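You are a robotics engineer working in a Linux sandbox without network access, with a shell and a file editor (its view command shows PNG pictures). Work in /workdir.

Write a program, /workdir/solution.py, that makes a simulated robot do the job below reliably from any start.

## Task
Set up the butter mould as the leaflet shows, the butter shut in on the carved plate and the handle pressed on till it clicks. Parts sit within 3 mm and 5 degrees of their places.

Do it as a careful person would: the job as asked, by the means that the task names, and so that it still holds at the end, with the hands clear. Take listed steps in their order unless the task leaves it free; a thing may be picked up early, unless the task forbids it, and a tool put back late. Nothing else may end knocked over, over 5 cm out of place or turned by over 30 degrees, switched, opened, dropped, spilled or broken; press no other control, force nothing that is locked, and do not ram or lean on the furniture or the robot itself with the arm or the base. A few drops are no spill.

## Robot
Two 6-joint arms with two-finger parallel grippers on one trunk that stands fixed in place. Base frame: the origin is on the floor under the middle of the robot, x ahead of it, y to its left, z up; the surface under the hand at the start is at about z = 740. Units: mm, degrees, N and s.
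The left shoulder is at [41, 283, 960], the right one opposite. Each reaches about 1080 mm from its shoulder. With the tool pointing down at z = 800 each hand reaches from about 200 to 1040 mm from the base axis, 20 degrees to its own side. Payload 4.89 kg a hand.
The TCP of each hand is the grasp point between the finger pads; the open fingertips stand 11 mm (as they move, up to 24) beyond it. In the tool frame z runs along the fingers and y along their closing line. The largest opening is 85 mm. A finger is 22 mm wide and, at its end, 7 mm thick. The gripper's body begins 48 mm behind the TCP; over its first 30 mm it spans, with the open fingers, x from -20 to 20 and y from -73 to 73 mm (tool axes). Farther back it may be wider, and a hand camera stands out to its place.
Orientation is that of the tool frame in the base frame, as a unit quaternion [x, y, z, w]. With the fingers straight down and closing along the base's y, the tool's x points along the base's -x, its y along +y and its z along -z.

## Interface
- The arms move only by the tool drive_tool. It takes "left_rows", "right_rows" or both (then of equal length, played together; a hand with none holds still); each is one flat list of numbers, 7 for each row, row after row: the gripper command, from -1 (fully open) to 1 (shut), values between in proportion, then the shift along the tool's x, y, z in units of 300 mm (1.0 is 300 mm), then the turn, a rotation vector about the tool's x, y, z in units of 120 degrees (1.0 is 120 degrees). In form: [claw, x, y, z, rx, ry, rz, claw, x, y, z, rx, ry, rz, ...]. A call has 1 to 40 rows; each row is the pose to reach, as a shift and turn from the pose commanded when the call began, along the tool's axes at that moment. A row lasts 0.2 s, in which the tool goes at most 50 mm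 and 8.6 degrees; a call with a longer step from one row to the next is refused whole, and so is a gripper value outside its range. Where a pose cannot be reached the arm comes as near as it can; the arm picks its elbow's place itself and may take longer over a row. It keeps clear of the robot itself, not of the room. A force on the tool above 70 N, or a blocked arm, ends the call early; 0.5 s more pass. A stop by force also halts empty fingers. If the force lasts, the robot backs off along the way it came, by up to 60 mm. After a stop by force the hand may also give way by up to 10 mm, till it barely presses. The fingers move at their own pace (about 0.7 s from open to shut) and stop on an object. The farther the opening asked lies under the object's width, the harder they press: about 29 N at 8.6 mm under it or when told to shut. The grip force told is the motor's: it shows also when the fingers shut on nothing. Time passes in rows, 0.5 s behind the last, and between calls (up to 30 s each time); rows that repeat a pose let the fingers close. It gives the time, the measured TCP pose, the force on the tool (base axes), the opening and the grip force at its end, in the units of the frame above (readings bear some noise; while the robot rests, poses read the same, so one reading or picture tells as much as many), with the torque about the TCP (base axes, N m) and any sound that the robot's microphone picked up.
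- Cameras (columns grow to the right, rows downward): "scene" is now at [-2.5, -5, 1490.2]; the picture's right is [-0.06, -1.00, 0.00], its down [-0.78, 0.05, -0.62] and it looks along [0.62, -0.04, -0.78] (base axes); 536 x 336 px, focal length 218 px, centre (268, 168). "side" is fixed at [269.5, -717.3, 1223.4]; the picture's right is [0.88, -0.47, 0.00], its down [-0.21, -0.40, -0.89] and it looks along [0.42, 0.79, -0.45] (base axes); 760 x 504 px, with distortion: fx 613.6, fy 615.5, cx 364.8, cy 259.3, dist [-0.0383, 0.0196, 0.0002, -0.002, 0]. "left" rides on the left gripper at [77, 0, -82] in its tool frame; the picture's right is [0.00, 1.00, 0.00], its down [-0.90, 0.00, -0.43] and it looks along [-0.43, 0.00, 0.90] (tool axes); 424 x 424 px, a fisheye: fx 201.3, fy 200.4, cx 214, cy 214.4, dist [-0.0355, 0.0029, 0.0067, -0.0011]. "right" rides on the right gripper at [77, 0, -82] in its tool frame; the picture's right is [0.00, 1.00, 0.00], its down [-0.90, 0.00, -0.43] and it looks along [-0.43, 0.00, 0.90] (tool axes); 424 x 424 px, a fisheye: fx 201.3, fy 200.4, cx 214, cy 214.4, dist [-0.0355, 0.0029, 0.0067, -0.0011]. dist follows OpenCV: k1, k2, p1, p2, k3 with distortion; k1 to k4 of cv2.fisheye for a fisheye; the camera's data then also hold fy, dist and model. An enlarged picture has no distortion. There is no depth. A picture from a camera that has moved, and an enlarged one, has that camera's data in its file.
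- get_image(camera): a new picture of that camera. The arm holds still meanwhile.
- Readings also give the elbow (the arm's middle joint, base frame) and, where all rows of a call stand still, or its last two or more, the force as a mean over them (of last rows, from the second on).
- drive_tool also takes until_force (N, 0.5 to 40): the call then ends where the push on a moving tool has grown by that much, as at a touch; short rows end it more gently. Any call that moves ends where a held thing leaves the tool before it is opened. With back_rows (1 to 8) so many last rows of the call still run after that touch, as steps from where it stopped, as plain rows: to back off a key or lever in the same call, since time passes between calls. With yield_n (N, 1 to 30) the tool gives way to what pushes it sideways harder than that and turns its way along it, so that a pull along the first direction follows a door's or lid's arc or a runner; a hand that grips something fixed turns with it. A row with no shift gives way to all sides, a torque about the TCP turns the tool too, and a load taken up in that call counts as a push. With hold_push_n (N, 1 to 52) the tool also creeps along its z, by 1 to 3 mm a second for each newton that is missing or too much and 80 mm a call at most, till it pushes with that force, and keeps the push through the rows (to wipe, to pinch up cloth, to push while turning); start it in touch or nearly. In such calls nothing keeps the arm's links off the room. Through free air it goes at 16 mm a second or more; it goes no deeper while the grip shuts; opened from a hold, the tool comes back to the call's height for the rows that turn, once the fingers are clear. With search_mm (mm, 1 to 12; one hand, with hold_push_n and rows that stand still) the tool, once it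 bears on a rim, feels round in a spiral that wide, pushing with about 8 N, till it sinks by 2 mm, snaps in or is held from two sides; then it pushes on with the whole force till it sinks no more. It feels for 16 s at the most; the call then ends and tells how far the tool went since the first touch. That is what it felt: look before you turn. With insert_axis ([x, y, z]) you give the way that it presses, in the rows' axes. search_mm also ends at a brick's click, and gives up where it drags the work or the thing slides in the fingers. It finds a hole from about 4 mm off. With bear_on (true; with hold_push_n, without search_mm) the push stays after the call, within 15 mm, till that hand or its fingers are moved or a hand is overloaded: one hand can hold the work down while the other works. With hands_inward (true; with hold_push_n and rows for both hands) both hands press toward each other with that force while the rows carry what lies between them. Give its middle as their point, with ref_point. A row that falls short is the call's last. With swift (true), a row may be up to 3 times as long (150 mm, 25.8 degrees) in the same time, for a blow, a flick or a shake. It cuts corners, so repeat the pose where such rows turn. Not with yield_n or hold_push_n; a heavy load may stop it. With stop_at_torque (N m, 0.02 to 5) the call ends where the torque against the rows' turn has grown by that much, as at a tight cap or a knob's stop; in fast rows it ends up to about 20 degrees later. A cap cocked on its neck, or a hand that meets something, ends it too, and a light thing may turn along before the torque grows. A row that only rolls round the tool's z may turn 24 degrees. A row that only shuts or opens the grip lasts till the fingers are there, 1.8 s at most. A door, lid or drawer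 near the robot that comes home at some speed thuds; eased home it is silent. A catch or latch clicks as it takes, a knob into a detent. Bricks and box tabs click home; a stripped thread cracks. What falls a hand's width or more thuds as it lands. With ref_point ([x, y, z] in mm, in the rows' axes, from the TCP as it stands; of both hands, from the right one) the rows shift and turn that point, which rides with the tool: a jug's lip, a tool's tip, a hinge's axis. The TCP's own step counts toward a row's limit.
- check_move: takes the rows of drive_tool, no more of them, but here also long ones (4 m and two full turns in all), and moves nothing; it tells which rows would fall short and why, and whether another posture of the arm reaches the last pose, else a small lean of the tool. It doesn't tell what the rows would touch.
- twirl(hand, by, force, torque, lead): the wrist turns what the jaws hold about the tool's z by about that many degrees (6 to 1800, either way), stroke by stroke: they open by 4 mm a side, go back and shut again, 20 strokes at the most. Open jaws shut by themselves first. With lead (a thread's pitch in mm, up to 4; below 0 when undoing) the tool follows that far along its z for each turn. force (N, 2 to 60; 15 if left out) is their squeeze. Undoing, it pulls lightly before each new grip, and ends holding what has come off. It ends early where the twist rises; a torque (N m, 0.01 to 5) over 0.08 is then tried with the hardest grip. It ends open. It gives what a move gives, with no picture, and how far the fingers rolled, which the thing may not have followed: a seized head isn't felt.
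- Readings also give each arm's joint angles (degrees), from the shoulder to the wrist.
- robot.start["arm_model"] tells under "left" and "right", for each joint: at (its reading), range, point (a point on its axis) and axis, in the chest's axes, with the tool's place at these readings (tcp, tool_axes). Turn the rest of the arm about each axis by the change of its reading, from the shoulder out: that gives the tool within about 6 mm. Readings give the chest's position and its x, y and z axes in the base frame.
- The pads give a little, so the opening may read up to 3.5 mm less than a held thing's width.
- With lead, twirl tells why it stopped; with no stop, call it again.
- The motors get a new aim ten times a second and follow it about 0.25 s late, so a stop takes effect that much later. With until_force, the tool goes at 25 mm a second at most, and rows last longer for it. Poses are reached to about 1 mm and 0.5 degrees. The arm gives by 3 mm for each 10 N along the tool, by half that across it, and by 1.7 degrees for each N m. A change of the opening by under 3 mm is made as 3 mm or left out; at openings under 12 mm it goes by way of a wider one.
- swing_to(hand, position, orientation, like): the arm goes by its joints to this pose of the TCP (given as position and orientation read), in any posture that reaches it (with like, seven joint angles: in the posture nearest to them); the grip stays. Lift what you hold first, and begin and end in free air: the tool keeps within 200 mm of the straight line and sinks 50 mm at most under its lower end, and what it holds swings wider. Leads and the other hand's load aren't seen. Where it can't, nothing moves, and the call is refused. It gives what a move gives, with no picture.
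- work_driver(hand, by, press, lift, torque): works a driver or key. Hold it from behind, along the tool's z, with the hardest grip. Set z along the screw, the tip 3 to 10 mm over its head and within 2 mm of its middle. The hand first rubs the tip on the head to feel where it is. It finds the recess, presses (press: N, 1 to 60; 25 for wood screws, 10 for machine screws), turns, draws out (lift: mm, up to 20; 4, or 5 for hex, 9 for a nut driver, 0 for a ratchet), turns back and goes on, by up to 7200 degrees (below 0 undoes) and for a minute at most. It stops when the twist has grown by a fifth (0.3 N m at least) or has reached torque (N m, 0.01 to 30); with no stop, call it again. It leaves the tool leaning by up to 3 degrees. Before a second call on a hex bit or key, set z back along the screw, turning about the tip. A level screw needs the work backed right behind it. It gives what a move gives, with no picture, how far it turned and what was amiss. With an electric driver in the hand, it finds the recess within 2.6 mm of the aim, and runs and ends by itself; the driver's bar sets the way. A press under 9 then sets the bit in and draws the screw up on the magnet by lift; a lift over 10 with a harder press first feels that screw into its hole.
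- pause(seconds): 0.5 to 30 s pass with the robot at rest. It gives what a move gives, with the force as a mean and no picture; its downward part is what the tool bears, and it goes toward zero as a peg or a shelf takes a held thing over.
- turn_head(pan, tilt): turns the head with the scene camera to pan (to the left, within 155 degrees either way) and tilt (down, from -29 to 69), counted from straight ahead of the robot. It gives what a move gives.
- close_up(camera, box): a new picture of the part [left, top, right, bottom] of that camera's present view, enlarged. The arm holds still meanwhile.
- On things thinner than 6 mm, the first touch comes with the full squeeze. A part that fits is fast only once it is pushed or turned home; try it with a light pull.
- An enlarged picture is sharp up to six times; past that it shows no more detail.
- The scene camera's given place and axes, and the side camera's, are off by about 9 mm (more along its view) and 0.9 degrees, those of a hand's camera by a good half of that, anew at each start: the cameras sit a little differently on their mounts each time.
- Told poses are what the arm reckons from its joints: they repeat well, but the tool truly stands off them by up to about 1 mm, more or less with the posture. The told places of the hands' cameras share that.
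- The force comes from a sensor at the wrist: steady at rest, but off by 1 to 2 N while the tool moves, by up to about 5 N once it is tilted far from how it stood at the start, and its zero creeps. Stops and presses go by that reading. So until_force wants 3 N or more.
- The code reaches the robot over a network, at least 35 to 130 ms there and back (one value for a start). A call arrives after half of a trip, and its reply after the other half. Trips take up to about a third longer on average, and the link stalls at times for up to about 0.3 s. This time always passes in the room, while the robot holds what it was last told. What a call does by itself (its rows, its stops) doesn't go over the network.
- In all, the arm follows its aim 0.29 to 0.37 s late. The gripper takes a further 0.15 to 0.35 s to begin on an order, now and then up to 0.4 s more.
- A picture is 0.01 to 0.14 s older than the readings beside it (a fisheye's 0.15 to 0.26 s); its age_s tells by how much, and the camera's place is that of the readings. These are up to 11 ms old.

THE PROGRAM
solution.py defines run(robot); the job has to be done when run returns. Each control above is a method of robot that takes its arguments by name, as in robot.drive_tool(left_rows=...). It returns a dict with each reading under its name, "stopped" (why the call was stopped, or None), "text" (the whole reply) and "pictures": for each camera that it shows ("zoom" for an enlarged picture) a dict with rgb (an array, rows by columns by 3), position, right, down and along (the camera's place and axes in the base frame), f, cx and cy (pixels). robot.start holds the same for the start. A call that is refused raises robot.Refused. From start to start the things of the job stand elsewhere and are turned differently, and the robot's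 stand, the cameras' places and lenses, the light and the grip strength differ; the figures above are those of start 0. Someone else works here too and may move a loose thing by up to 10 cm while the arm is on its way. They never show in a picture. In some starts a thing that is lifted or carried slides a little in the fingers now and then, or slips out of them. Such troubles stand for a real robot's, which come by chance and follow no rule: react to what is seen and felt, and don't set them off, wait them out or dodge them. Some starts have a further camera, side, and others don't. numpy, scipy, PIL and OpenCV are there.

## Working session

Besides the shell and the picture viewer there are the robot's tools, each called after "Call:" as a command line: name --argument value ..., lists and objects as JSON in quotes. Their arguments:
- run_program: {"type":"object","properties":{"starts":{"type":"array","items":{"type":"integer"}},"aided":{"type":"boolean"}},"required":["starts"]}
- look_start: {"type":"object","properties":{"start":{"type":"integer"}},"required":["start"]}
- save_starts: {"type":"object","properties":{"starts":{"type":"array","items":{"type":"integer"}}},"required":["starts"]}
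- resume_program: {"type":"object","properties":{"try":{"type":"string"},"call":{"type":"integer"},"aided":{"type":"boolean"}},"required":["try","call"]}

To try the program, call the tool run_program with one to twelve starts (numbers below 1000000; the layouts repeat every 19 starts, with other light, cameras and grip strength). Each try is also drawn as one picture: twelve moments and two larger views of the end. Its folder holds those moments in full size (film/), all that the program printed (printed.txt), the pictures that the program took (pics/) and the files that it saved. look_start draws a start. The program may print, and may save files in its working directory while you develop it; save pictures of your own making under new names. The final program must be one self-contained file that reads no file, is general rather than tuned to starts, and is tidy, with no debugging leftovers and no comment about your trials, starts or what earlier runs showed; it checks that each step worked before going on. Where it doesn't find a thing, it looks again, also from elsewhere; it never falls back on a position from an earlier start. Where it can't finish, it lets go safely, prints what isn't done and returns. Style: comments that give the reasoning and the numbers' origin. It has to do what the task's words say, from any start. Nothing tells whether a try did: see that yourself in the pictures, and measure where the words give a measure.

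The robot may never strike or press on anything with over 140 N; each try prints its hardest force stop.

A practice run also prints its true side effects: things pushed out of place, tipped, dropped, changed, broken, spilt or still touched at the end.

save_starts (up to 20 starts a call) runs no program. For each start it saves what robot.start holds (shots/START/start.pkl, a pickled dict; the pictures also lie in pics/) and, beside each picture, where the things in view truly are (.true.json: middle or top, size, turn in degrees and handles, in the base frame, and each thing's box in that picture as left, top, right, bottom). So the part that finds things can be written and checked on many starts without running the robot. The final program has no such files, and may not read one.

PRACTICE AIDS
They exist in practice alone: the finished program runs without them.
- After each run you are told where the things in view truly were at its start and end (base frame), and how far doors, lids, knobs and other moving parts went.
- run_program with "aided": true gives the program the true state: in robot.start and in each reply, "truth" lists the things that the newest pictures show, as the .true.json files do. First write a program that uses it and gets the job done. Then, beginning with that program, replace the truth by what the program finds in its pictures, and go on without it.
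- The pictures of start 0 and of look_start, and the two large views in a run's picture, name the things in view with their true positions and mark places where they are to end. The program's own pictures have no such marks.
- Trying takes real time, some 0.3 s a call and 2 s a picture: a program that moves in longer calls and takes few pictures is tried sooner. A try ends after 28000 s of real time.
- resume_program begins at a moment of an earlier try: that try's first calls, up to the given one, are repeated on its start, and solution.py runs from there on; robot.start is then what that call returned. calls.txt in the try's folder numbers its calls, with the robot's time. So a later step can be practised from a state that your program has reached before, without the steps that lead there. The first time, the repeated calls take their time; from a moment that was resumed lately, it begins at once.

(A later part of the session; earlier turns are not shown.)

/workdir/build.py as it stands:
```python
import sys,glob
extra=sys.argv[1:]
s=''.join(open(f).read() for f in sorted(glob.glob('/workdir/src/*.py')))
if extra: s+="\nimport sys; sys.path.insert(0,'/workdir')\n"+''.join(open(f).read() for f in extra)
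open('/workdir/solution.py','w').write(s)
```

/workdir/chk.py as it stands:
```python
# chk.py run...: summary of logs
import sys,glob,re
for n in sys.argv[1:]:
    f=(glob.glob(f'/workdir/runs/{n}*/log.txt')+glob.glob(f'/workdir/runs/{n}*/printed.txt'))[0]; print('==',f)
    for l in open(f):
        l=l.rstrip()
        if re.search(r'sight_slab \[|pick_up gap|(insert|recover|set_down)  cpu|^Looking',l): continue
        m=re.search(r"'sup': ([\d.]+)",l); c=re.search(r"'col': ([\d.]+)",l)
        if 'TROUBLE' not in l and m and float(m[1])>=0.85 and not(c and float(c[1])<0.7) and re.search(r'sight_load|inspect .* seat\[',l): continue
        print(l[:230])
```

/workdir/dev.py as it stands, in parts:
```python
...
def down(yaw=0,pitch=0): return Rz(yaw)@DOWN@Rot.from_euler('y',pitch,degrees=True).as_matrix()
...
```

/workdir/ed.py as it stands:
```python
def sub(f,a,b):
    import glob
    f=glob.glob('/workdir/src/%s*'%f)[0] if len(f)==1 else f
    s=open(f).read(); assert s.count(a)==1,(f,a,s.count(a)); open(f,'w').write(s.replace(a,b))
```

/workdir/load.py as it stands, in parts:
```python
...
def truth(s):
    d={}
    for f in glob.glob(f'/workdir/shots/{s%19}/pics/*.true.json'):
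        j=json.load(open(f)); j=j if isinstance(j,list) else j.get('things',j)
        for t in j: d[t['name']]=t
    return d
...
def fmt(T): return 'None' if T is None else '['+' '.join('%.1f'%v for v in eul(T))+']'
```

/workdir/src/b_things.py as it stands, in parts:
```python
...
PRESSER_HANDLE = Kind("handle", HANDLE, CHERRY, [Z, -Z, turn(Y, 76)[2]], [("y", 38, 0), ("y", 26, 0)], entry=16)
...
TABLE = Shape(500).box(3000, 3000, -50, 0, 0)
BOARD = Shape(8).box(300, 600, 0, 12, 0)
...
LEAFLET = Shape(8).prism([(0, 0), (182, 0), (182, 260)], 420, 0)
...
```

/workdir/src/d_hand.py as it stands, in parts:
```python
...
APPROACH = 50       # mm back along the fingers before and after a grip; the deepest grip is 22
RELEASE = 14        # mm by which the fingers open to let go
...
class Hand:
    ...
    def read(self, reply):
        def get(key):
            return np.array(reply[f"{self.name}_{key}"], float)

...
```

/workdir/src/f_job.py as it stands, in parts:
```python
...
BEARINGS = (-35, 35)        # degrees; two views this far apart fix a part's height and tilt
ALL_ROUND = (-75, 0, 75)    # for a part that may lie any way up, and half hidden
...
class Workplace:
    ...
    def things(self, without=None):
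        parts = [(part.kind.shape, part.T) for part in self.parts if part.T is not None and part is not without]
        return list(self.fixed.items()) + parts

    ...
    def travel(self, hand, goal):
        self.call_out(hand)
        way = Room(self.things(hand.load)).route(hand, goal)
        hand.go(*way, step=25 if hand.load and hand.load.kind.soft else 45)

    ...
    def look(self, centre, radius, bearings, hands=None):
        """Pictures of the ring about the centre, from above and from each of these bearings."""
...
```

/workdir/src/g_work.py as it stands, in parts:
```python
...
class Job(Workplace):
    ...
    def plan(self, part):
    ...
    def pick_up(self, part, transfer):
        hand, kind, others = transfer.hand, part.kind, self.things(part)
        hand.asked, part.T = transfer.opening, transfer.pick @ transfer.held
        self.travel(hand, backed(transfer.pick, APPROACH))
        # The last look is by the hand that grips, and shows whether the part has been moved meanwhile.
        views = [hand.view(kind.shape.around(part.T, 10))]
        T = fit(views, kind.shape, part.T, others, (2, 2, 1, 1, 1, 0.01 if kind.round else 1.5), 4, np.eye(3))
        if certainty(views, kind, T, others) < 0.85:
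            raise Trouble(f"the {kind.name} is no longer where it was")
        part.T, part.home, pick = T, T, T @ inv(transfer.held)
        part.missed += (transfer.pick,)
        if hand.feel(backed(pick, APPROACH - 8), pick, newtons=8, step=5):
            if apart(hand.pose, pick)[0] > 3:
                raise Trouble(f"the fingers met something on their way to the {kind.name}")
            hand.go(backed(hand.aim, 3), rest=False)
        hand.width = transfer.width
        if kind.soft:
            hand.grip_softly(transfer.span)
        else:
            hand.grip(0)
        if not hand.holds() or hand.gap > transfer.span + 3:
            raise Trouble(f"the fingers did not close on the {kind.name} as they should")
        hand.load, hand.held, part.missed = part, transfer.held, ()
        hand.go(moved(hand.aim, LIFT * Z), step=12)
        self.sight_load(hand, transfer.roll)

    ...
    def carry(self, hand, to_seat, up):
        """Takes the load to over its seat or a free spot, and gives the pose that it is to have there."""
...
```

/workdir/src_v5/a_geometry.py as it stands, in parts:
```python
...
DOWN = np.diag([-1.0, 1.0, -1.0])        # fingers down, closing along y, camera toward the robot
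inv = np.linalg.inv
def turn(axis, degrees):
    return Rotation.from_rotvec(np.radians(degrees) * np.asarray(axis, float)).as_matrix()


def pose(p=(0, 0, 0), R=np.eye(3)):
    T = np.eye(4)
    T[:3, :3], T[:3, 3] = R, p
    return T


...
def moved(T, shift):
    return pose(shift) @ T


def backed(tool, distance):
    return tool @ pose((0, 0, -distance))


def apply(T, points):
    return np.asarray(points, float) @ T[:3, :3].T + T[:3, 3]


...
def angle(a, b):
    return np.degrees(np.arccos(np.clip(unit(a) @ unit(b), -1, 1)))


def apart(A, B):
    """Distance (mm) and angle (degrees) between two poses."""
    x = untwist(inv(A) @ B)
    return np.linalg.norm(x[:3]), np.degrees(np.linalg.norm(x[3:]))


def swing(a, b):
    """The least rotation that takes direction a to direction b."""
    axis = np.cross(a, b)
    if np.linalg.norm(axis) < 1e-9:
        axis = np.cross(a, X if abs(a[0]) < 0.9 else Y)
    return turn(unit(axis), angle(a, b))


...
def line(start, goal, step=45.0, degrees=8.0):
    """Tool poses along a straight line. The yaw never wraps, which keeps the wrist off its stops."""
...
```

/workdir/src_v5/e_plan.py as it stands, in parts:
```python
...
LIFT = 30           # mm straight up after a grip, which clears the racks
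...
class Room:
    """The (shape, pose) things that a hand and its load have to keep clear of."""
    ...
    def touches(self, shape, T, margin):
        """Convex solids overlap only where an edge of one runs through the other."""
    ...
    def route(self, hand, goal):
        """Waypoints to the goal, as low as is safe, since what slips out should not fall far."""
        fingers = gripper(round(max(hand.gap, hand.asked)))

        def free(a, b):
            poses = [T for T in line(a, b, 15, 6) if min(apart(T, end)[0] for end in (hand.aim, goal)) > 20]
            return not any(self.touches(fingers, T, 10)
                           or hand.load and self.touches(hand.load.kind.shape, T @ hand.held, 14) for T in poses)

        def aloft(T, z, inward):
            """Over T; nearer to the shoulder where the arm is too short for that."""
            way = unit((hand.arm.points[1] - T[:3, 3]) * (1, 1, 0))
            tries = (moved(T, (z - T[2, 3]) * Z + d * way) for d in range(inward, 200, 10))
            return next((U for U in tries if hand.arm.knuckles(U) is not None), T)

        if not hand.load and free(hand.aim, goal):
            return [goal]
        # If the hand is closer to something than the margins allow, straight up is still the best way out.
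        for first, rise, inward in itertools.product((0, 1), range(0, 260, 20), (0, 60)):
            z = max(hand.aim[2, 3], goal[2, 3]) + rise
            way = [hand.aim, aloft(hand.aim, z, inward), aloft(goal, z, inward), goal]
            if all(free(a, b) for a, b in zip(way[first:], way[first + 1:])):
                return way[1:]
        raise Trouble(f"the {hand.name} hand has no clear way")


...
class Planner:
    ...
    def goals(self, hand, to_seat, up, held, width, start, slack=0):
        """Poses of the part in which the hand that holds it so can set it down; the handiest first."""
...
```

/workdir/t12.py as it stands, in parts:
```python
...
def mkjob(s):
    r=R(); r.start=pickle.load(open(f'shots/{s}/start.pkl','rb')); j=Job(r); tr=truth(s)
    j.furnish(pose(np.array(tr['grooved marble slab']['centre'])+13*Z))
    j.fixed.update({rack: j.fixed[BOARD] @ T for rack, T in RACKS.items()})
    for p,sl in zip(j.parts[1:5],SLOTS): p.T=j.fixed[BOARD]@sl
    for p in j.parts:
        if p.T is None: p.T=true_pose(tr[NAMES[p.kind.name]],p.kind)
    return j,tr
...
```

Call:
run_program --starts '[45,48,49,50,53,55]'

```text
start 45: the program ran to its end; ended at 537 s after 297 calls; force stops 0; side effects: none; picture: runs/031_start45/film.png
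truly, at the start (base frame, mm): carved plate middle [749.0, -22.0, 761.0], turned 99.0 degrees; long mould side middle [595.0, 150.0, 786.0], turned -90.0 degrees; short mould end middle [720.0, 150.0, 780.0], turned -90.0 degrees; long mould side middle [655.0, 150.0, 786.0], turned -90.0 degrees; short mould end middle [780.0, 150.0, 780.0], turned -90.0 degrees; cold butter pat middle [492.0, -209.0, 757.0], turned 94.0 degrees; mould presser middle [560.0, -327.0, 771.0], turned 50.0 degrees; presser handle middle [665.0, -235.0, 773.0], turned -34.0 degrees; grooved marble slab middle [635.0, -50.0, 765.0], turned -90.0 degrees; butter board middle [685.0, -50.0, 752.0], turned -90.0 degrees; butter mould leaflet middle [1019.0, -126.0, 873.0], turned -92.0 degrees
truly, at the end (base frame, mm): carved plate middle [635.0, -50.0, 779.0], turned 90.0 degrees; long mould side middle [606.0, -51.0, 800.0], turned -90.0 degrees; short mould end middle [635.0, -101.0, 806.0], turned -180.0 degrees; long mould side middle [664.0, -50.0, 800.0], turned -90.0 degrees; short mould end middle [635.0, 1.0, 806.0], turned 0.0 degrees; cold butter pat middle [637.0, -50.0, 805.0], turned 90.0 degrees; mould presser middle [635.0, -50.0, 841.0], turned 89.0 degrees; presser handle middle [635.0, -50.0, 865.0], turned -37.0 degrees
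truly, parts that move: linen top drawer slides from 0 (shut) to 230 (open) mm: 0 at the start, 0 to 0 on the way, 0 at the end
Looking again, as the handle is no longer where it was.
The mould is set up and the handle has clicked.

start 48: the program ran to its end; ended at 514 s after 274 calls; force stops 0; side effects: none; picture: runs/031_start48/film.png
truly, at the start (base frame, mm): carved plate middle [536.0, -217.0, 761.0], turned 23.0 degrees; long mould side middle [545.0, 250.0, 786.0], turned -90.0 degrees; short mould end middle [670.0, 250.0, 780.0], turned -90.0 degrees; long mould side middle [605.0, 250.0, 786.0], turned -90.0 degrees; short mould end middle [730.0, 250.0, 780.0], turned -90.0 degrees; cold butter pat middle [637.0, -155.0, 769.0], turned -79.0 degrees; mould presser middle [456.0, -73.0, 766.0], turned -66.0 degrees; presser handle middle [777.0, -175.0, 773.0], turned 6.0 degrees; grooved marble slab middle [585.0, 50.0, 765.0], turned -90.0 degrees; butter board middle [635.0, 50.0, 752.0], turned -90.0 degrees; gingerbread gable middle [690.0, 295.0, 587.0], turned -90.0 degrees; gingerbread wall middle [580.0, 295.0, 564.0], turned -90.0 degrees; gingerbread figure middle [520.0, 337.0, 567.0], turned -90.0 degrees; gingerbread wall middle [635.0, 295.0, 564.0], turned -90.0 degrees
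truly, at the end (base frame, mm): carved plate middle [585.0, 50.0, 779.0], turned 90.0 degrees; long mould side middle [556.0, 50.0, 800.0], turned -90.0 degrees; short mould end middle [585.0, 0.0, 806.0], turned 0.0 degrees; long mould side middle [614.0, 50.0, 800.0], turned -90.0 degrees; short mould end middle [585.0, 102.0, 806.0], turned 0.0 degrees; cold butter pat middle [586.0, 52.0, 805.0], turned -89.0 degrees; mould presser middle [586.0, 50.0, 841.0], turned -90.0 degrees; presser handle middle [586.0, 50.0, 865.0], turned 13.0 degrees
truly, parts that move: linen top drawer slides from 0 (shut) to 230 (open) mm: 0 at the start, 0 to 0 on the way, 0 at the end; linen second drawer slides from 0 (shut) to 230 (open) mm: -0 at the start, -0 to -0 on the way, -0 at the end
The mould is set up and the handle has clicked.

start 49: the program ran to its end; ended at 458 s after 249 calls; force stops 0; side effects: none; picture: runs/031_start49/film.png
truly, at the start (base frame, mm): carved plate middle [594.0, -232.0, 761.0], turned -18.0 degrees; long mould side middle [595.0, 250.0, 786.0], turned -90.0 degrees; short mould end middle [720.0, 250.0, 780.0], turned -90.0 degrees; long mould side middle [655.0, 250.0, 786.0], turned -90.0 degrees; short mould end middle [780.0, 250.0, 780.0], turned -90.0 degrees; cold butter pat middle [730.0, -100.0, 769.0], turned 170.0 degrees; mould presser middle [758.0, -214.0, 771.0], turned 28.0 degrees; presser handle middle [826.0, -47.0, 773.0], turned -34.0 degrees; butter board middle [685.0, 50.0, 752.0], turned -90.0 degrees; grooved marble slab middle [635.0, 50.0, 765.0], turned -90.0 degrees
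truly, at the end (base frame, mm): carved plate middle [635.0, 50.0, 779.0], turned -90.0 degrees; long mould side middle [606.0, 50.0, 800.0], turned -90.0 degrees; short mould end middle [635.0, -2.0, 806.0], turned -180.0 degrees; long mould side middle [664.0, 50.0, 800.0], turned -90.0 degrees; short mould end middle [635.0, 101.0, 806.0], turned 0.0 degrees; cold butter pat middle [636.0, 48.0, 805.0], turned 90.0 degrees; mould presser middle [758.0, -214.0, 771.0], turned 28.0 degrees; presser handle middle [826.0, -47.0, 773.0], turned -34.0 degrees; grooved marble slab middle [635.0, 50.0, 765.0], turned -90.0 degrees; butter board middle [685.0, 50.0, 752.0], turned -90.0 degrees; linen top drawer middle [834.0, -565.0, 754.0], slid to 0.0 (shut 0.0, open 230.0); glass middle [1140.0, -380.0, 948.0], turned -90.0 degrees
truly, parts that move: linen top drawer slides from 0 (shut) to 230 (open) mm: 0 at the start, 0 to 0 on the way, 0 at the end; linen second drawer slides from 0 (shut) to 230 (open) mm: -0 at the start, -0 to -0 on the way, -0 at the end
Looking again, as the right hand has no clear way.
Looking again, as the right hand has no clear way.
Looking again, as the right hand has no clear way.
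Looking again, as the right hand has no clear way.
Looking again, as the right hand has no clear way.
ENOUGH

start 50: the program ran to its end; ended at 521 s after 275 calls; force stops 0; side effects: none; picture: runs/031_start50/film.png
truly, at the start (base frame, mm): carved plate middle [631.0, -181.0, 761.0], turned 66.0 degrees; long mould side middle [645.0, 250.0, 786.0], turned -90.0 degrees; short mould end middle [770.0, 250.0, 780.0], turned -90.0 degrees; long mould side middle [705.0, 250.0, 786.0], turned -90.0 degrees; short mould end middle [830.0, 250.0, 780.0], turned -90.0 degrees; cold butter pat middle [731.0, -138.0, 769.0], turned 12.0 degrees; mould presser middle [853.0, -156.0, 771.0], turned -29.0 degrees; presser handle middle [572.0, 182.0, 761.0], turned -140.0 degrees; butter board middle [735.0, 50.0, 752.0], turned -90.0 degrees; grooved marble slab middle [685.0, 50.0, 765.0], turned -90.0 degrees
truly, at the end (base frame, mm): carved plate middle [686.0, 50.0, 779.0], turned 90.0 degrees; long mould side middle [656.0, 49.0, 800.0], turned -90.0 degrees; short mould end middle [685.0, -2.0, 806.0], turned 0.0 degrees; long mould side middle [714.0, 50.0, 800.0], turned -90.0 degrees; short mould end middle [685.0, 101.0, 806.0], turned 0.0 degrees; cold butter pat middle [685.0, 49.0, 805.0], turned 88.0 degrees; mould presser middle [685.0, 50.0, 841.0], turned -90.0 degrees; presser handle middle [685.0, 50.0, 865.0], turned -137.0 degrees
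truly, parts that move: linen top drawer slides from 0 (shut) to 230 (open) mm: 0 at the start, 0 to 0 on the way, 0 at the end; linen second drawer slides from 0 (shut) to 230 (open) mm: -0 at the start, -0 to -0 on the way, -0 at the end
The mould is set up and the handle has clicked.

start 53: the program ran to its end; ended at 600 s after 320 calls; force stops 0; side effects: none; picture: runs/031_start53/film.png
truly, at the start (base frame, mm): carved plate middle [507.0, -316.0, 761.0], turned 46.0 degrees; long mould side middle [545.0, 150.0, 786.0], turned -90.0 degrees; short mould end middle [670.0, 150.0, 780.0], turned -90.0 degrees; long mould side middle [605.0, 150.0, 786.0], turned -90.0 degrees; short mould end middle [730.0, 150.0, 780.0], turned -90.0 degrees; cold butter pat middle [617.0, -297.0, 769.0], turned 52.0 degrees; mould presser middle [553.0, -194.0, 771.0], turned -164.0 degrees; presser handle middle [763.0, -153.0, 773.0], turned -117.0 degrees; grooved marble slab middle [585.0, -50.0, 765.0], turned -90.0 degrees; butter board middle [635.0, -50.0, 752.0], turned -90.0 degrees
truly, at the end (base frame, mm): carved plate middle [585.0, -50.0, 779.0], turned 90.0 degrees; long mould side middle [556.0, -50.0, 800.0], turned -90.0 degrees; short mould end middle [586.0, -101.0, 806.0], turned 0.0 degrees; long mould side middle [615.0, -50.0, 800.0], turned -90.0 degrees; short mould end middle [586.0, 1.0, 806.0], turned 0.0 degrees; cold butter pat middle [587.0, -50.0, 805.0], turned 90.0 degrees; mould presser middle [585.0, -50.0, 841.0], turned -90.0 degrees; presser handle middle [585.0, -50.0, 865.0], turned -123.0 degrees
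truly, parts that move: linen top drawer slides from 0 (shut) to 230 (open) mm: 0 at the start, 0 to 0 on the way, 0 at the end; linen second drawer slides from 0 (shut) to 230 (open) mm: -0 at the start, -0 to -0 on the way, -0 at the end
Looking again, as the butter slipped out of the fingers.
Looking again, as the butter slipped out of the fingers.
The mould is set up and the handle has clicked.

start 55: the program ran to its end; ended at 596 s after 317 calls; force stops 0; side effects: none; picture: runs/031_start55/film.png
truly, at the start (base frame, mm): carved plate middle [511.0, -186.0, 751.0], turned 114.0 degrees; long mould side middle [595.0, 150.0, 786.0], turned -90.0 degrees; short mould end middle [720.0, 150.0, 780.0], turned -90.0 degrees; long mould side middle [655.0, 150.0, 786.0], turned -90.0 degrees; short mould end middle [780.0, 150.0, 780.0], turned -90.0 degrees; cold butter pat middle [631.0, -193.0, 769.0], turned 178.0 degrees; mould presser middle [824.0, -166.0, 771.0], turned 12.0 degrees; presser handle middle [855.0, 73.0, 761.0], turned 174.0 degrees; grooved marble slab middle [635.0, -50.0, 765.0], turned -90.0 degrees; butter board middle [685.0, -50.0, 752.0], turned -90.0 degrees
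truly, at the end (base frame, mm): carved plate middle [635.0, -50.0, 779.0], turned 90.0 degrees; long mould side middle [606.0, -50.0, 800.0], turned -90.0 degrees; short mould end middle [635.0, -101.0, 806.0], turned 0.0 degrees; long mould side middle [664.0, -50.0, 800.0], turned -90.0 degrees; short mould end middle [635.0, 0.0, 806.0], turned -180.0 degrees; cold butter pat middle [635.0, -50.0, 805.0], turned 90.0 degrees; mould presser middle [635.0, -50.0, 841.0], turned 90.0 degrees; presser handle middle [635.0, -50.0, 865.0], turned 173.0 degrees
Looking again, as the presser slipped out of the fingers.
Looking again, as the presser slipped out of the fingers.
The mould is set up and the handle has clicked.
```

```bash
cd /workdir && python3 chk.py 031_start49 | cut -c1-240 | tail -22; python3 chk.py 031_start53 031_start55 | cut -c1-240
```

```text
165   312 sight_load held [-0.1 0.2 30.3 -179.7 -0.2 -0.3] seat[0.3 -0.4 -0.3 -0.0 -0.2 -179.8] {'col': 0.49, 'sup': 0.98, 'rgb': '0.13 0.43 -0.50 -0.11 -1.09 -0.59'} F 4.9 sq 38.8 cpu 1
176   330 astray ['seat[-0.1 0.2 0.2 -0.5 1.1 -179.2]', 'seat[0.2 0.3 -0.5 0.5 -0.1 -0.0]', 'seat[0.0 0.1 -0.6 0.7 0.0 -0.1]', 'seat[0.0 0.5 -0.7 -0.1 -0.0 -0.0]', 'seat[0.2 0.1 -0.7 -0.1 -0.1 -179.6]'] cpu 1
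183   345 inspect butter True [730.1 -100.6 768.6 -0.2 -0.3 169.9] {'sup': 1.0, 'col': 0.97, 'rgb': '0.05 0.08 -0.53 -0.38 -0.01 0.08'} cpu 0
184   345 plan right seat=True up=[0. 0. 1.] roll=0 w=45 open=69 lean=0 yaw=-10 held=[0.0 0.0 23.7 180.0 0.0 0.0] cpu 1
213   395 inspect presser True [757.9 -214.2 770.4 0.5 0.1 27.7] {'sup': 0.83, 'col': 1.0, 'rgb': '0.15 0.20 -0.38 -0.31 -0.59 -0.16'} cpu 0
214   395 plan right seat=True up=[0. 0. 1.] roll=0 w=46 open=56 lean=0 yaw=28 held=[27.0 0.0 13.6 180.0 0.0 180.0] cpu 1
214   395 pick_up TROUBLE the right hand has no clear way {'sup': 0.83, 'col': 1.0, 'rgb': '0.15 0.20 -0.38 -0.31 -0.59 -0.16'}
220   408 inspect presser True [757.8 -214.4 770.2 0.3 0.1 27.7] {'sup': 0.84, 'col': 1.0, 'rgb': '0.15 0.20 -0.39 -0.30 -0.57 -0.22'} cpu 0
221   408 plan right seat=True up=[0. 0. 1.] roll=0 w=46 open=56 lean=0 yaw=28 held=[27.0 0.0 13.6 180.0 0.0 180.0] cpu 0
221   408 pick_up TROUBLE the right hand has no clear way {'sup': 0.84, 'col': 1.0, 'rgb': '0.15 0.20 -0.39 -0.30 -0.57 -0.22'}
227   420 inspect presser True [757.9 -214.2 770.3 0.4 0.1 27.6] {'sup': 0.88, 'col': 1.0, 'rgb': '0.15 0.20 -0.39 -0.30 -0.59 -0.22'} cpu 0
228   420 plan right seat=True up=[0. 0. 1.] roll=0 w=46 open=56 lean=0 yaw=28 held=[27.0 0.0 13.6 180.0 0.0 180.0] cpu 0
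228   420 pick_up TROUBLE the right hand has no clear way {'sup': 0.88, 'col': 1.0, 'rgb': '0.15 0.20 -0.39 -0.30 -0.59 -0.22'}
234   432 inspect presser True [757.9 -214.3 770.1 0.5 0.1 27.7] {'sup': 0.86, 'col': 1.0, 'rgb': '0.15 0.20 -0.38 -0.30 -0.53 -0.20'} cpu 0
235   432 plan right seat=True up=[0. 0. 1.] roll=0 w=46 open=70 lean=6 yaw=28 held=[27.0 0.0 15.6 180.0 6.0 180.0] cpu 1
235   432 pick_up TROUBLE the right hand has no clear way {'sup': 0.86, 'col': 1.0, 'rgb': '0.15 0.20 -0.38 -0.30 -0.53 -0.20'}
241   444 inspect presser True [757.8 -214.3 770.2 0.6 0.1 27.7] {'sup': 0.85, 'col': 1.0, 'rgb': '0.15 0.20 -0.38 -0.30 -0.50 -0.17'} cpu 0
242   444 plan right seat=True up=[0. 0. 1.] roll=0 w=46 open=70 lean=6 yaw=28 held=[27.0 0.0 15.6 180.0 6.0 180.0] cpu 0
242   444 pick_up TROUBLE the right hand has no clear way {'sup': 0.85, 'col': 1.0, 'rgb': '0.15 0.20 -0.38 -0.30 -0.50 -0.17'}
248   456 inspect presser True [758.0 -214.1 770.2 0.4 -0.0 27.7] {'sup': 0.88, 'col': 1.0, 'rgb': '0.15 0.20 -0.39 -0.30 -0.60 -0.27'} cpu 0
249   456 plan right seat=True up=[0. 0. 1.] roll=0 w=46 open=56 lean=0 yaw=28 held=[27.0 0.0 13.6 180.0 0.0 180.0] cpu 1
249   456 pick_up TROUBLE the right hand has no clear way {'sup': 0.88, 'col': 1.0, 'rgb': '0.15 0.20 -0.39 -0.30 -0.60 -0.27'}
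== /workdir/runs/031_start53/log.txt
 11    21 calibrate right True [2.5 1.9 -1.1 -0.2 0.0 -0.1] slab [584.4 -50.2 778.1 -0.0 0.0 -0.2] white [195. 190. 187.] cpu 1
 18    37 calibrate left True [-0.2 -3.6 0.8 0.1 0.1 -0.7] slab [584.9 -49.8 778.4 -0.0 0.0 -0.1] white [199. 199. 196.] cpu 1
 35    66 take_stock board [49.8 -0.3 -38.1 0.0 -0.0 -0.0] leaflet [279.5 -61.4 -38.0 0.0 0.0 5.9] carved plate[505.8 -316.1 760.4 0.3 0.3 45.7] butter[616.1 -297.2 767.9 -0.2 -0.3 -128.8] presser[552.2 -193.7 770.5 -0.1 0.7 15.4]
 39    94 inspect carved plate True [506.6 -315.7 761.2 -0.0 -0.8 46.3] {'sup': 0.9, 'col': 0.98, 'rgb': '0.31 0.37 -0.39 -0.29 -0.82 -0.57'} cpu 0
 40    94 plan right seat=True up=[0. 0. 1.] roll=0 w=46 open=70 lean=1 yaw=46 held=[0.0 0.0 23.6 180.0 0.0 180.0] cpu 3
 67   142 inspect long side True [604.8 150.3 785.8 0.5 0.1 89.9] {'sup': 0.97, 'col': 0.98, 'rgb': '0.18 0.33 -0.51 -0.31 -1.17 -0.24'} cpu 0
 68   142 plan left seat=True up=[0. 0. 1.] roll=0 w=10 open=34 lean=1 yaw=90 held=[0.0 0.0 35.9 180.0 0.0 180.0] cpu 1
 94   188 inspect long side True [544.8 150.4 786.1 0.3 -0.0 90.0] {'sup': 0.95, 'col': 1.0, 'rgb': '0.17 0.21 -0.38 -0.31 -0.34 -0.16'} cpu 0
 95   188 plan left seat=True up=[0. 0. 1.] roll=0 w=10 open=34 lean=0 yaw=90 held=[0.0 0.0 35.9 180.0 0.0 180.0] cpu 0
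121   234 inspect short end True [669.8 150.4 780.2 -0.3 -0.3 90.2] {'sup': 0.99, 'col': 1.0, 'rgb': '0.35 0.41 -0.52 -0.36 -0.81 -0.51'} cpu 0
122   234 plan left seat=True up=[0. 0. 1.] roll=0 w=10 open=34 lean=0 yaw=-90 held=[-0.0 0.0 29.9 180.0 0.0 0.0] cpu 1
130   253 sight_load held [0.2 0.1 30.3 -179.7 -0.3 0.1] seat[-0.6 0.0 77.9 0.1 0.2 179.8] {'col': 0.45, 'sup': 0.98, 'rgb': '0.12 0.39 -0.50 -0.07 -0.84 -0.50'} F -0.8 sq 30.2 cpu 0
133   256 sight_load held [0.1 0.1 30.6 -179.8 -0.3 0.1] seat[0.2 -0.6 62.2 0.1 0.2 179.8] {'col': 0.33, 'sup': 0.97, 'rgb': '0.12 0.39 -0.51 -0.07 -0.85 -0.48'} F -0.6 sq 30.4 cpu 0
137   263 sight_load held [-0.0 0.1 30.1 -179.8 0.2 0.1] seat[-0.1 0.2 -0.2 -0.0 -0.4 -179.7] {'col': 0.51, 'sup': 1.0, 'rgb': '0.14 0.39 -0.50 -0.09 -0.77 -0.47'} F 4.3 sq 30.9 cpu 0
150   288 inspect short end True [729.9 150.4 780.2 -0.3 -0.1 90.1] {'sup': 0.99, 'col': 1.0, 'rgb': '0.35 0.44 -0.53 -0.35 -0.91 -0.70'} cpu 0
151   288 plan left seat=True up=[0. 0. 1.] roll=0 w=10 open=34 lean=0 yaw=-90 held=[-0.0 0.0 29.9 180.0 0.0 0.0] cpu 0
159   307 sight_load held [0.0 0.1 30.6 -179.8 -0.3 0.1] seat[0.5 0.8 78.1 0.2 0.1 -179.9] {'col': 0.42, 'sup': 1.0, 'rgb': '0.11 0.42 -0.51 -0.06 -1.06 -0.58'} F 0.1 sq 30.8 cpu 1
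162   310 sight_load held [-0.1 0.1 30.1 -179.9 0.2 0.1] seat[-0.2 -0.7 62.9 0.2 -0.4 -180.0] {'col': 0.53, 'sup': 0.98, 'rgb': '0.12 0.43 -0.50 -0.06 -1.08 -0.55'} F 0.1 sq 30.4 cpu 0
166   318 sight_load held [-0.2 0.1 30.1 -179.8 0.1 0.1] seat[-0.3 0.2 -0.4 -0.3 -0.2 180.0] {'col': 0.55, 'sup': 0.98, 'rgb': '0.15 0.43 -0.50 -0.08 -1.12 -0.65'} F 5.0 sq 31.4 cpu 1
177   336 astray ['seat[0.2 -0.3 -0.3 -0.8 -0.4 0.4]', 'seat[-0.0 0.3 -0.6 -0.3 -0.1 0.1]', 'seat[-0.2 0.3 -0.6 0.3 -0.1 0.2]', 'seat[-0.3 0.0 -0.5 -0.0 -0.1 -179.8]', 'seat[-0.7 0.3 -0.8 -0.2 -0.2 -179.9]'] cpu 1
184   351 inspect butter True [616.7 -297.0 768.6 0.1 -0.1 -128.7] {'sup': 1.0, 'col': 0.96, 'rgb': '0.06 0.09 -0.51 -0.32 -0.27 0.04'} cpu 1
185   351 plan right seat=True up=[0. 0. 1.] roll=0 w=45 open=69 lean=0 yaw=51 held=[0.0 0.0 23.7 180.0 0.0 0.0] cpu 1
   [193] stopped in row 4 (right hand): the held thing left the tool
193   367 insert TROUBLE the butter slipped out of the fingers {'col': 1.0, 'sup': 1.0, 'rgb': '0.07 0.10 -0.53 -0.42 -0.54 -0.24'}
201   383 search butter[616.6 -298.7 768.5 -179.7 -0.0 -129.3] cpu 5
207   400 inspect butter True [616.9 -298.5 768.7 -179.7 -0.1 -129.3] {'sup': 1.0, 'col': 0.96, 'rgb': '0.06 0.09 -0.51 -0.32 -0.29 0.02'} cpu 0
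208   400 plan right seat=True up=[-0. -0. -1.] roll=0 w=45 open=69 lean=0 yaw=51 held=[0.0 0.0 23.7 0.0 0.0 0.0] cpu 1
   [214] stopped in row 6 (right hand): the held thing left the tool
214   414 pick_up TROUBLE the butter slipped out of the fingers {'sup': 1.0, 'col': 1.0, 'rgb': '0.07 0.09 -0.50 -0.42 -0.35 -0.12'}
222   429 search butter[608.8 -293.2 768.7 180.0 -0.0 -129.7] cpu 5
229   449 inspect butter True [608.9 -293.1 768.8 -180.0 -0.1 -129.6] {'sup': 1.0, 'col': 0.98, 'rgb': '0.07 0.09 -0.51 -0.37 -0.21 -0.04'} cpu 1
230   449 plan right seat=True up=[-0. -0. -1.] roll=0 w=45 open=69 lean=0 yaw=50 held=[0.0 0.0 23.7 0.0 0.0 0.0] cpu 1
256   492 inspect butter True seat[0.1 -0.6 -0.3 -178.9 0.0 -179.5] {'sup': 0.74} cpu 1
260   501 inspect presser True [552.5 -193.8 770.4 -0.3 0.2 15.5] {'sup': 0.99, 'col': 0.99, 'rgb': '0.14 0.20 -0.34 -0.28 -0.43 -0.20'} cpu 0
261   501 plan right seat=True up=[0. 0. 1.] roll=0 w=46 open=70 lean=0 yaw=15 held=[-9.0 0.0 11.6 180.0 0.0 180.0] cpu 1
287   545 inspect handle True [762.5 -152.7 773.0 0.0 0.6 155.5] {'sup': 0.97, 'col': 0.94, 'rgb': '0.31 0.42 -0.49 -0.26 -0.89 -0.60'} cpu 0
288   545 plan right seat=True up=[0. 0. 1.] roll=0 w=38 open=62 lean=6 yaw=5 held=[-0.0 0.0 16.5 180.0 6.0 180.0] cpu 1
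296   561 sight_load held [-0.0 0.2 16.3 -179.8 6.6 180.0] seat[-0.2 -0.2 37.6 0.2 -0.1 0.1] {'col': 0.64, 'sup': 0.96, 'rgb': '0.19 0.39 -0.44 -0.13 -0.96 -0.61'} F -1.1 sq 31.1 cpu 1
299   564 sight_load held [-0.0 0.2 16.3 -179.7 6.7 180.0] seat[-0.3 -0.2 22.0 -0.1 -0.0 -0.2] {'col': 0.67, 'sup': 0.95, 'rgb': '0.20 0.39 -0.45 -0.13 -1.10 -0.68'} F -0.6 sq 30.3 cpu 1
   [314] heard: snap
315   589 press True cpu 0
319   596 astray ['seat[0.2 -0.3 -0.3 -0.8 -0.4 0.4]', 'seat[0.1 -1.3 -0.4 1.2 -0.2 0.1]', 'seat[-0.2 -0.6 -0.5 -0.3 0.1 0.1]', 'seat[1.1 0.1 -0.7 0.0 -0.2 179.9]', 'seat[0.9 0.4 -0.6 0.1 -0.2 -179.9]', 'seat[0.1 -0.6 -0.3 -178.9 
== /workdir/runs/031_start55/log.txt
 11    20 calibrate right True [-1.8 -0.4 3.7 0.2 -0.2 0.2] slab [635.3 -49.9 778.6 -0.0 -0.0 -0.0] white [169. 171. 169.] cpu 0
 18    36 calibrate left True [3.6 -1.1 -1.4 0.2 -0.3 -0.1] slab [635.1 -50.2 778.9 0.0 -0.0 -0.1] white [191. 191. 190.] cpu 0
 35    66 take_stock board [50.2 0.2 -38.1 -0.0 0.0 -0.0] leaflet [284.7 54.2 -38.0 0.0 -0.0 4.2] carved plate[511.7 -186.6 750.7 -4.0 2.4 114.6] butter[631.4 -193.3 769.1 -0.4 -0.2 -2.1] presser[824.9 -166.4 770.7 0.0 0.7 12.0] h
 39   102 inspect carved plate True [511.6 -186.3 750.9 -5.7 2.2 114.6] {'sup': 1.0, 'col': 1.0, 'rgb': '0.34 0.40 -0.45 -0.40 -0.79 -0.49'} cpu 0
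 40   102 plan right seat=True up=[0. 0. 1.] roll=0 w=46 open=70 lean=6 yaw=-65 held=[-0.0 0.0 23.6 180.0 0.0 0.0] cpu 1
 67   147 inspect long side True [655.3 150.0 786.2 0.3 0.1 89.8] {'sup': 0.93, 'col': 0.99, 'rgb': '0.16 0.32 -0.48 -0.30 -1.08 -0.21'} cpu 0
 68   147 plan left seat=True up=[0. 0. 1.] roll=0 w=10 open=34 lean=0 yaw=90 held=[0.0 0.0 35.9 180.0 0.0 180.0] cpu 1
 94   192 inspect long side True [595.4 150.0 785.9 0.1 0.0 89.9] {'sup': 0.93, 'col': 0.99, 'rgb': '0.15 0.19 -0.34 -0.28 -0.42 -0.25'} cpu 0
 95   192 plan left seat=True up=[0. 0. 1.] roll=0 w=10 open=34 lean=0 yaw=90 held=[0.0 0.0 35.9 180.0 0.0 180.0] cpu 0
101   203 sight_load held [0.1 -0.1 36.4 179.8 0.2 -179.6] [594.7 150.4 815.3 -0.1 -0.1 89.8] {'col': 0.78, 'sup': 0.84, 'rgb': '0.18 0.32 -0.43 -0.34 -2.07 -0.44'} F -0.6 sq 27.2 cpu 1
121   237 inspect short end True [720.4 150.0 780.3 -0.7 -0.3 90.1] {'sup': 1.0, 'col': 1.0, 'rgb': '0.35 0.39 -0.48 -0.37 -0.78 -0.45'} cpu 0
122   237 plan left seat=True up=[0. 0. 1.] roll=0 w=10 open=34 lean=1 yaw=-90 held=[-0.0 0.0 29.9 180.0 0.0 0.0] cpu 1
130   256 sight_load held [-0.4 0.5 47.3 179.1 0.5 0.2] seat[0.2 0.8 76.0 -0.4 1.3 179.7] {'col': 0.57, 'sup': 0.99, 'rgb': '0.18 0.35 -0.39 -0.16 -0.76 -0.55'} F -0.8 sq 27.2 cpu 0
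133   259 sight_load held [-0.7 0.5 48.2 179.0 0.3 0.2] seat[0.5 -0.5 61.5 -0.2 -0.0 -179.8] {'col': 0.45, 'sup': 1.0, 'rgb': '0.15 0.35 -0.41 -0.14 -0.77 -0.50'} F -0.3 sq 26.9 cpu 0
137   266 sight_load held [-0.5 0.5 47.6 179.0 0.3 0.2] seat[0.6 0.3 -0.6 -0.1 -0.2 -179.9] {'col': 0.38, 'sup': 0.97, 'rgb': '0.14 0.33 -0.35 -0.13 -0.92 -0.67'} F 2.9 sq 26.4 cpu 0
150   291 inspect short end True [780.5 150.1 780.4 -0.3 -0.0 89.9] {'sup': 0.99, 'col': 1.0, 'rgb': '0.35 0.42 -0.48 -0.36 -0.86 -0.65'} cpu 0
151   291 plan left seat=True up=[0. 0. 1.] roll=0 w=10 open=34 lean=0 yaw=90 held=[0.0 0.0 29.9 180.0 0.0 180.0] cpu 0
159   307 sight_load held [-0.7 0.1 30.2 180.0 -0.4 -179.9] seat[-0.0 0.8 77.3 0.2 0.3 -0.2] {'col': 0.32, 'sup': 0.9, 'rgb': '0.11 0.39 -0.50 -0.10 -0.86 -0.50'} F -0.8 sq 26.6 cpu 0
162   310 sight_load held [-0.8 0.1 30.2 179.9 -0.4 -179.9] seat[0.7 -0.6 61.8 0.1 -0.1 -0.2] {'col': 0.46, 'sup': 0.9, 'rgb': '0.12 0.40 -0.51 -0.10 -1.05 -0.68'} F -0.3 sq 26.6 cpu 1
166   317 sight_load held [-0.6 0.1 29.8 179.9 -0.4 -179.8] seat[0.3 -0.7 -0.5 0.0 0.1 -0.2] {'col': 0.48, 'sup': 0.98, 'rgb': '0.15 0.40 -0.51 -0.12 -1.04 -0.73'} F 3.2 sq 26.9 cpu 0
177   335 astray ['seat[-0.1 -0.7 -0.5 0.0 -0.6 0.2]', 'seat[-0.3 0.3 -0.5 0.3 -0.0 0.3]', 'seat[-0.3 -0.0 -0.7 0.7 -0.0 0.0]', 'seat[0.1 0.1 -0.7 -0.3 0.0 -179.8]', 'seat[0.1 -0.4 -1.0 0.1 -0.1 0.4]'] cpu 1
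184   351 inspect butter True [631.4 -193.0 769.2 -0.2 -0.0 -2.0] {'sup': 1.0, 'col': 0.95, 'rgb': '0.07 0.10 -0.53 -0.39 -0.16 0.05'} cpu 1
185   351 plan right seat=True up=[0. 0. 1.] roll=0 w=45 open=69 lean=0 yaw=-2 held=[-0.0 0.0 23.7 180.0 0.0 180.0] cpu 1
214   400 inspect presser True [824.6 -166.2 770.9 -0.4 0.1 12.3] {'sup': 0.98, 'col': 1.0, 'rgb': '0.15 0.21 -0.37 -0.31 -0.41 -0.19'} cpu 0
215   400 plan right seat=True up=[0. 0. 1.] roll=0 w=46 open=70 lean=0 yaw=12 held=[0.0 0.0 13.6 180.0 0.0 180.0] cpu 2
   [222] stopped in row 5 (right hand): the held thing left the tool
222   414 insert TROUBLE the presser slipped out of the fingers {'col': 0.9, 'sup': 0.98, 'rgb': '0.14 0.22 -0.37 -0.24 -0.62 -0.34'}
230   429 search presser[825.0 -165.3 770.8 0.1 -0.1 12.4] cpu 5
236   448 inspect presser True [825.2 -165.0 771.1 -0.1 0.1 12.4] {'sup': 0.94, 'col': 1.0, 'rgb': '0.16 0.22 -0.39 -0.30 -0.46 -0.19'} cpu 0
237   448 plan right seat=True up=[0. 0. 1.] roll=0 w=46 open=70 lean=0 yaw=12 held=[0.0 0.0 13.6 180.0 0.0 180.0] cpu 1
   [242] stopped in row 5 (right hand): the held thing left the tool
242   460 pick_up TROUBLE the presser slipped out of the fingers {'sup': 0.98, 'col': 0.99, 'rgb': '0.15 0.20 -0.36 -0.28 -0.36 -0.20'}
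250   474 search presser[823.5 -160.5 770.8 0.1 -0.0 14.0] cpu 4
256   493 inspect presser True [823.5 -160.4 770.9 0.3 0.2 14.0] {'sup': 0.97, 'col': 1.0, 'rgb': '0.16 0.22 -0.39 -0.30 -0.47 -0.18'} cpu 0
257   493 plan right seat=True up=[0. 0. 1.] roll=0 w=46 open=70 lean=0 yaw=14 held=[0.0 0.0 13.6 180.0 0.0 180.0] cpu 1
284   541 inspect handle True [855.6 73.0 761.3 0.0 2.4 165.3] {'sup': 0.98, 'col': 0.86, 'rgb': '0.29 0.39 -0.46 -0.21 -0.87 -0.61'} cpu 0
285   541 plan left seat=True up=[0. 0. 1.] roll=0 w=38 open=62 lean=4 yaw=0 held=[0.0 0.0 16.5 180.0 -6.0 0.0] cpu 1
293   557 sight_load held [0.7 0.3 16.3 179.8 -4.8 -0.0] seat[-0.6 0.7 38.5 0.1 0.2 -179.8] {'col': 0.66, 'sup': 0.95, 'rgb': '0.18 0.36 -0.37 -0.16 -0.89 -0.59'} F -0.1 sq 26.0 cpu 0
300   565 sight_load held [0.8 0.3 16.2 179.9 -4.5 -0.0] seat[-0.1 -0.3 0.9 0.1 -0.5 179.8] {'col': 0.61, 'sup': 0.97, 'rgb': '0.17 0.38 -0.44 -0.15 -0.96 -0.70'} F 2.2 sq 26.4 cpu 0
307   575 inspect handle True seat[-1.0 -0.3 0.9 0.0 0.5 143.4] {'sup': 0.7} cpu 0
   [311] heard: snap
312   585 press True cpu 0
316   591 astray ['seat[-0.1 -0.7 -0.5 0.0 -0.6 0.2]', 'seat[-0.1 0.1 -0.7 0.4 -0.3 0.3]', 'seat[-0.1 -0.2 -0.7 0.5 -0.1 0.1]', 'seat[0.3 0.1 -1.3 -0.5 0.2 -180.0]', 'seat[0.3 -0.1 -1.2 0.1 -0.1 0.2]', 'seat[0.2 0.2 -0.2 -1.4 -0.4
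```

```bash
cd /workdir && cat > e1.py <<'EOF'
from ed import sub
sub('e','''        def free(a, b):
            poses = [T for T in line(a, b, 15, 6) if min(apart(T, end)[0] for end in (hand.aim, goal)) > 20]
            return not any(self.touches(fingers, T, 10)
                           or hand.load and self.touches(hand.load.kind.shape, T @ hand.held, 14) for T in poses)
''','''        def free(a, b, margin):
            poses = [T for T in line(a, b, 15, 6) if min(apart(T, end)[0] for end in (hand.aim, goal)) > 20]
            return not any(self.touches(fingers, T, margin) or hand.load
                           and self.touches(hand.load.kind.shape, T @ hand.held, 1.4 * margin) for T in poses)
''')
sub('e','''        if not hand.load and free(hand.aim, goal):
            return [goal]
        # If the hand is closer to something than the margins allow, straight up is still the best way out.
        for first, rise, inward in itertools.product((0, 1), range(0, 260, 20), (0, 60)):
            z = max(hand.aim[2, 3], goal[2, 3]) + rise
            way = [hand.aim, aloft(hand.aim, z, inward), aloft(goal, z, inward), goal]
            if all(free(a, b) for a, b in zip(way[first:], way[first + 1:])):
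                return way[1:]
''','''        if not hand.load and free(hand.aim, goal, 10):
            return [goal]
        # Margins for the ways up, across and down. Close beside something the upright ones have to be narrow,
        # and where the hand is all but touching, straight up is still the best way out.
        margins = (10, 10, 10), (0.5, 10, 0.5), (-30, 10, 0.5)
        for margins, rise, inward in itertools.product(margins, range(0, 260, 20), (0, 60)):
            z = max(hand.aim[2, 3], goal[2, 3]) + rise
            way = [hand.aim, aloft(hand.aim, z, inward), aloft(goal, z, inward), goal]
            if all(map(free, way, way[1:], margins)):
                return way[1:]
''')
sub('g','''        hand.asked, part.T = transfer.opening, transfer.pick @ transfer.held
''','''        hand.asked, part.T = transfer.opening, transfer.pick @ transfer.held
        part.missed += (transfer.pick,)
''')
sub('g','''        part.T, part.home, pick = T, T, T @ inv(transfer.held)
        part.missed += (transfer.pick,)
''','''        part.T, part.home, pick = T, T, T @ inv(transfer.held)
''')
EOF
python3 e1.py
cat > t34.py <<'EOF'
# offline stress: displaced loose parts; planner + looks + routes.   t34.py seed count
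import sys
argv=sys.argv; sys.argv=['x']; src=open('t12.py').read().split("if __name__")[0]; exec(src)
def fake(j):
    for h in j.hands:
        def go(*goals,h=h,**k): h.aim=h.pose=goals[-1]
        h.go=go; h.view=lambda *a,**k:1; h.can_follow=lambda *a:True
        h.aim=h.pose=pose((450,h.side*400,1100),DOWN)
def dry(j,p):
    out=[]
    for k in range(6):
        n=len(j.look(p.T[:3,3],np.linalg.norm(p.kind.shape.points,axis=1).max(),ALL_ROUND if p.kind.soft else BEARINGS))
        if n<2: out.append('ONLY %d VIEWS'%n)
        t=j.plan(p); h=t.hand; h.asked=h.gap=t.opening; p.T=t.pick@t.held
        j.travel(h,backed(t.pick,APPROACH)); h.go(moved(t.pick,LIFT*Z)); h.load,h.held,h.gap,h.asked=p,t.held,t.width,0; p.T=h.aim@h.held
        g=j.carry(h,t.to_seat,t.up); p.T=g; h.load=None; h.asked=h.gap=t.width+RELEASE; h.go(backed(moved(g@inv(t.held),t.to_seat*p.kind.fall*Z),APPROACH))
        out.append('%s%s r%d l%.0f'%(h.name[0],'S' if t.to_seat else '',t.roll,angle(t.pick[:3,2],-Z)))
        if t.to_seat: return out
    return out+['ENDLESS']
def leaflets():
    d={}
    for s in range(19):
        t=truth(s).get('butter mould leaflet')
        if t: d[s]=t
    return d
def displace(j,p,rng):
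    for _ in range(200):
        a=rng.uniform(0,360); d=rng.uniform(30,100); T=moved(p.T,d*turn(Z,a)[:,0]); T=pose(T[:3,3],turn(Z,rng.uniform(-25,25))@T[:3,:3])
        if p.kind is not PRESSER_HANDLE or T[2,2]>0.8: T=pose(T[:3,3],swing(T[:3,2],Z)@T[:3,:3])
        P=apply(T,p.kind.shape.points); B=np.abs(apply(inv(j.fixed[BOARD]),P)[:,:2])-(150,300)
        on=(B.max(1)<0)
        if on.any() and on.mean()<0.8: continue
        T=moved(T,((752 if on.any() else 740)-P[:,2].min())*Z)
        rel=(P-j.slab[:3,3])
        if np.abs(rel[:,1]).max()>320 or rel[:,0].min()<-290 or rel[:,0].max()>330: continue
        if Room([t for t in j.things(p) if t[0] not in(TABLE,BOARD)]).touches(p.kind.shape,T,5): continue
        return T
    return p.T
if __name__=='__main__':
    rng=np.random.default_rng(int(argv[1]))
    for i in range(int(argv[2])):
        s=int(rng.integers(19)) if len(argv)<4 else int(argv[3+i]); j,tr=mkjob(s); fake(j)
        t=tr.get('butter mould leaflet')
        if t: j.fixed[LEAFLET]=pose((t['centre'][0]-96,t['centre'][1],740),turn(Z,t['yaw']+90))
        for k,p in enumerate(j.parts):
            if k in(0,5,6,7):
                if len(argv)<4: p.T=displace(j,p,rng)
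                T=p.T; t0=time.time()
                try: o=dry(j,p)
                except Trouble as e:
                    o=['FAIL',str(e)]
                    for h in j.hands: h.load=None; h.aim=pose((450,h.side*400,1100),DOWN)
                if len(o)>1 or time.time()-t0>15: print(s,p.kind.name,fmt(T),'rel',(T-j.slab)[:2,3].round(),o,'%.0fs'%(time.time()-t0),flush=True)
            p.T=j.slab@p.seat; p.done=True
EOF
export OMP_NUM_THREADS=1 OPENBLAS_NUM_THREADS=1; (timeout 560 python3 t34.py 0 19 $(seq 0 18) > /tmp/a.txt 2>&1 &) ; timeout 560 python3 t34.py 1 25 > /tmp/b.txt 2>&1; cat /tmp/a.txt; echo; cat /tmp/b.txt
```

```text
2 presser [951.0 -215.0 771.0 0.0 0.0 180.0] rel [ 166. -265.] ['r r16 l16', 'rS r0 l0'] 7s
8 handle [908.0 -224.0 757.0 0.0 76.0 -104.0] rel [ 223. -174.] ['r r0 l28', 'rS r0 l6'] 2s
14 handle [957.0 -132.0 761.0 180.0 0.0 -36.0] rel [ 272. -132.] ['r r0 l42', 'rS r0 l58'] 2s
18 handle [571.0 97.0 761.0 180.0 0.0 149.0] rel [-164.   -3.] ['l r0 l42', 'rS r0 l58'] 1s

8 handle [809.8 -214.8 769.7 0.0 76.0 -80.9] rel [ 125. -165.] ['r r0 l28', 'rS r0 l6'] 3s
14 handle [916.4 -86.0 761.0 180.0 0.0 -42.6] rel [231. -86.] ['r r0 l42', 'rS r0 l58'] 1s
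14 handle [867.5 -111.0 773.0 180.0 0.0 -45.2] rel [ 183. -111.] ['r r0 l42', 'rS r0 l58'] 1s
3 presser [1029.4 -307.0 759.0 0.0 -0.0 101.8] rel [ 244. -257.] ['r r-16 l16', 'rS r0 l0'] 14s
18 handle [613.8 144.3 761.0 180.0 0.0 141.9] rel [-121.   44.] ['l r0 l42', 'rS r0 l58'] 1s
```

```bash
cd /workdir && python3 build.py devrun.py; pgrep -f t34.py
```

```text
(no output)
```

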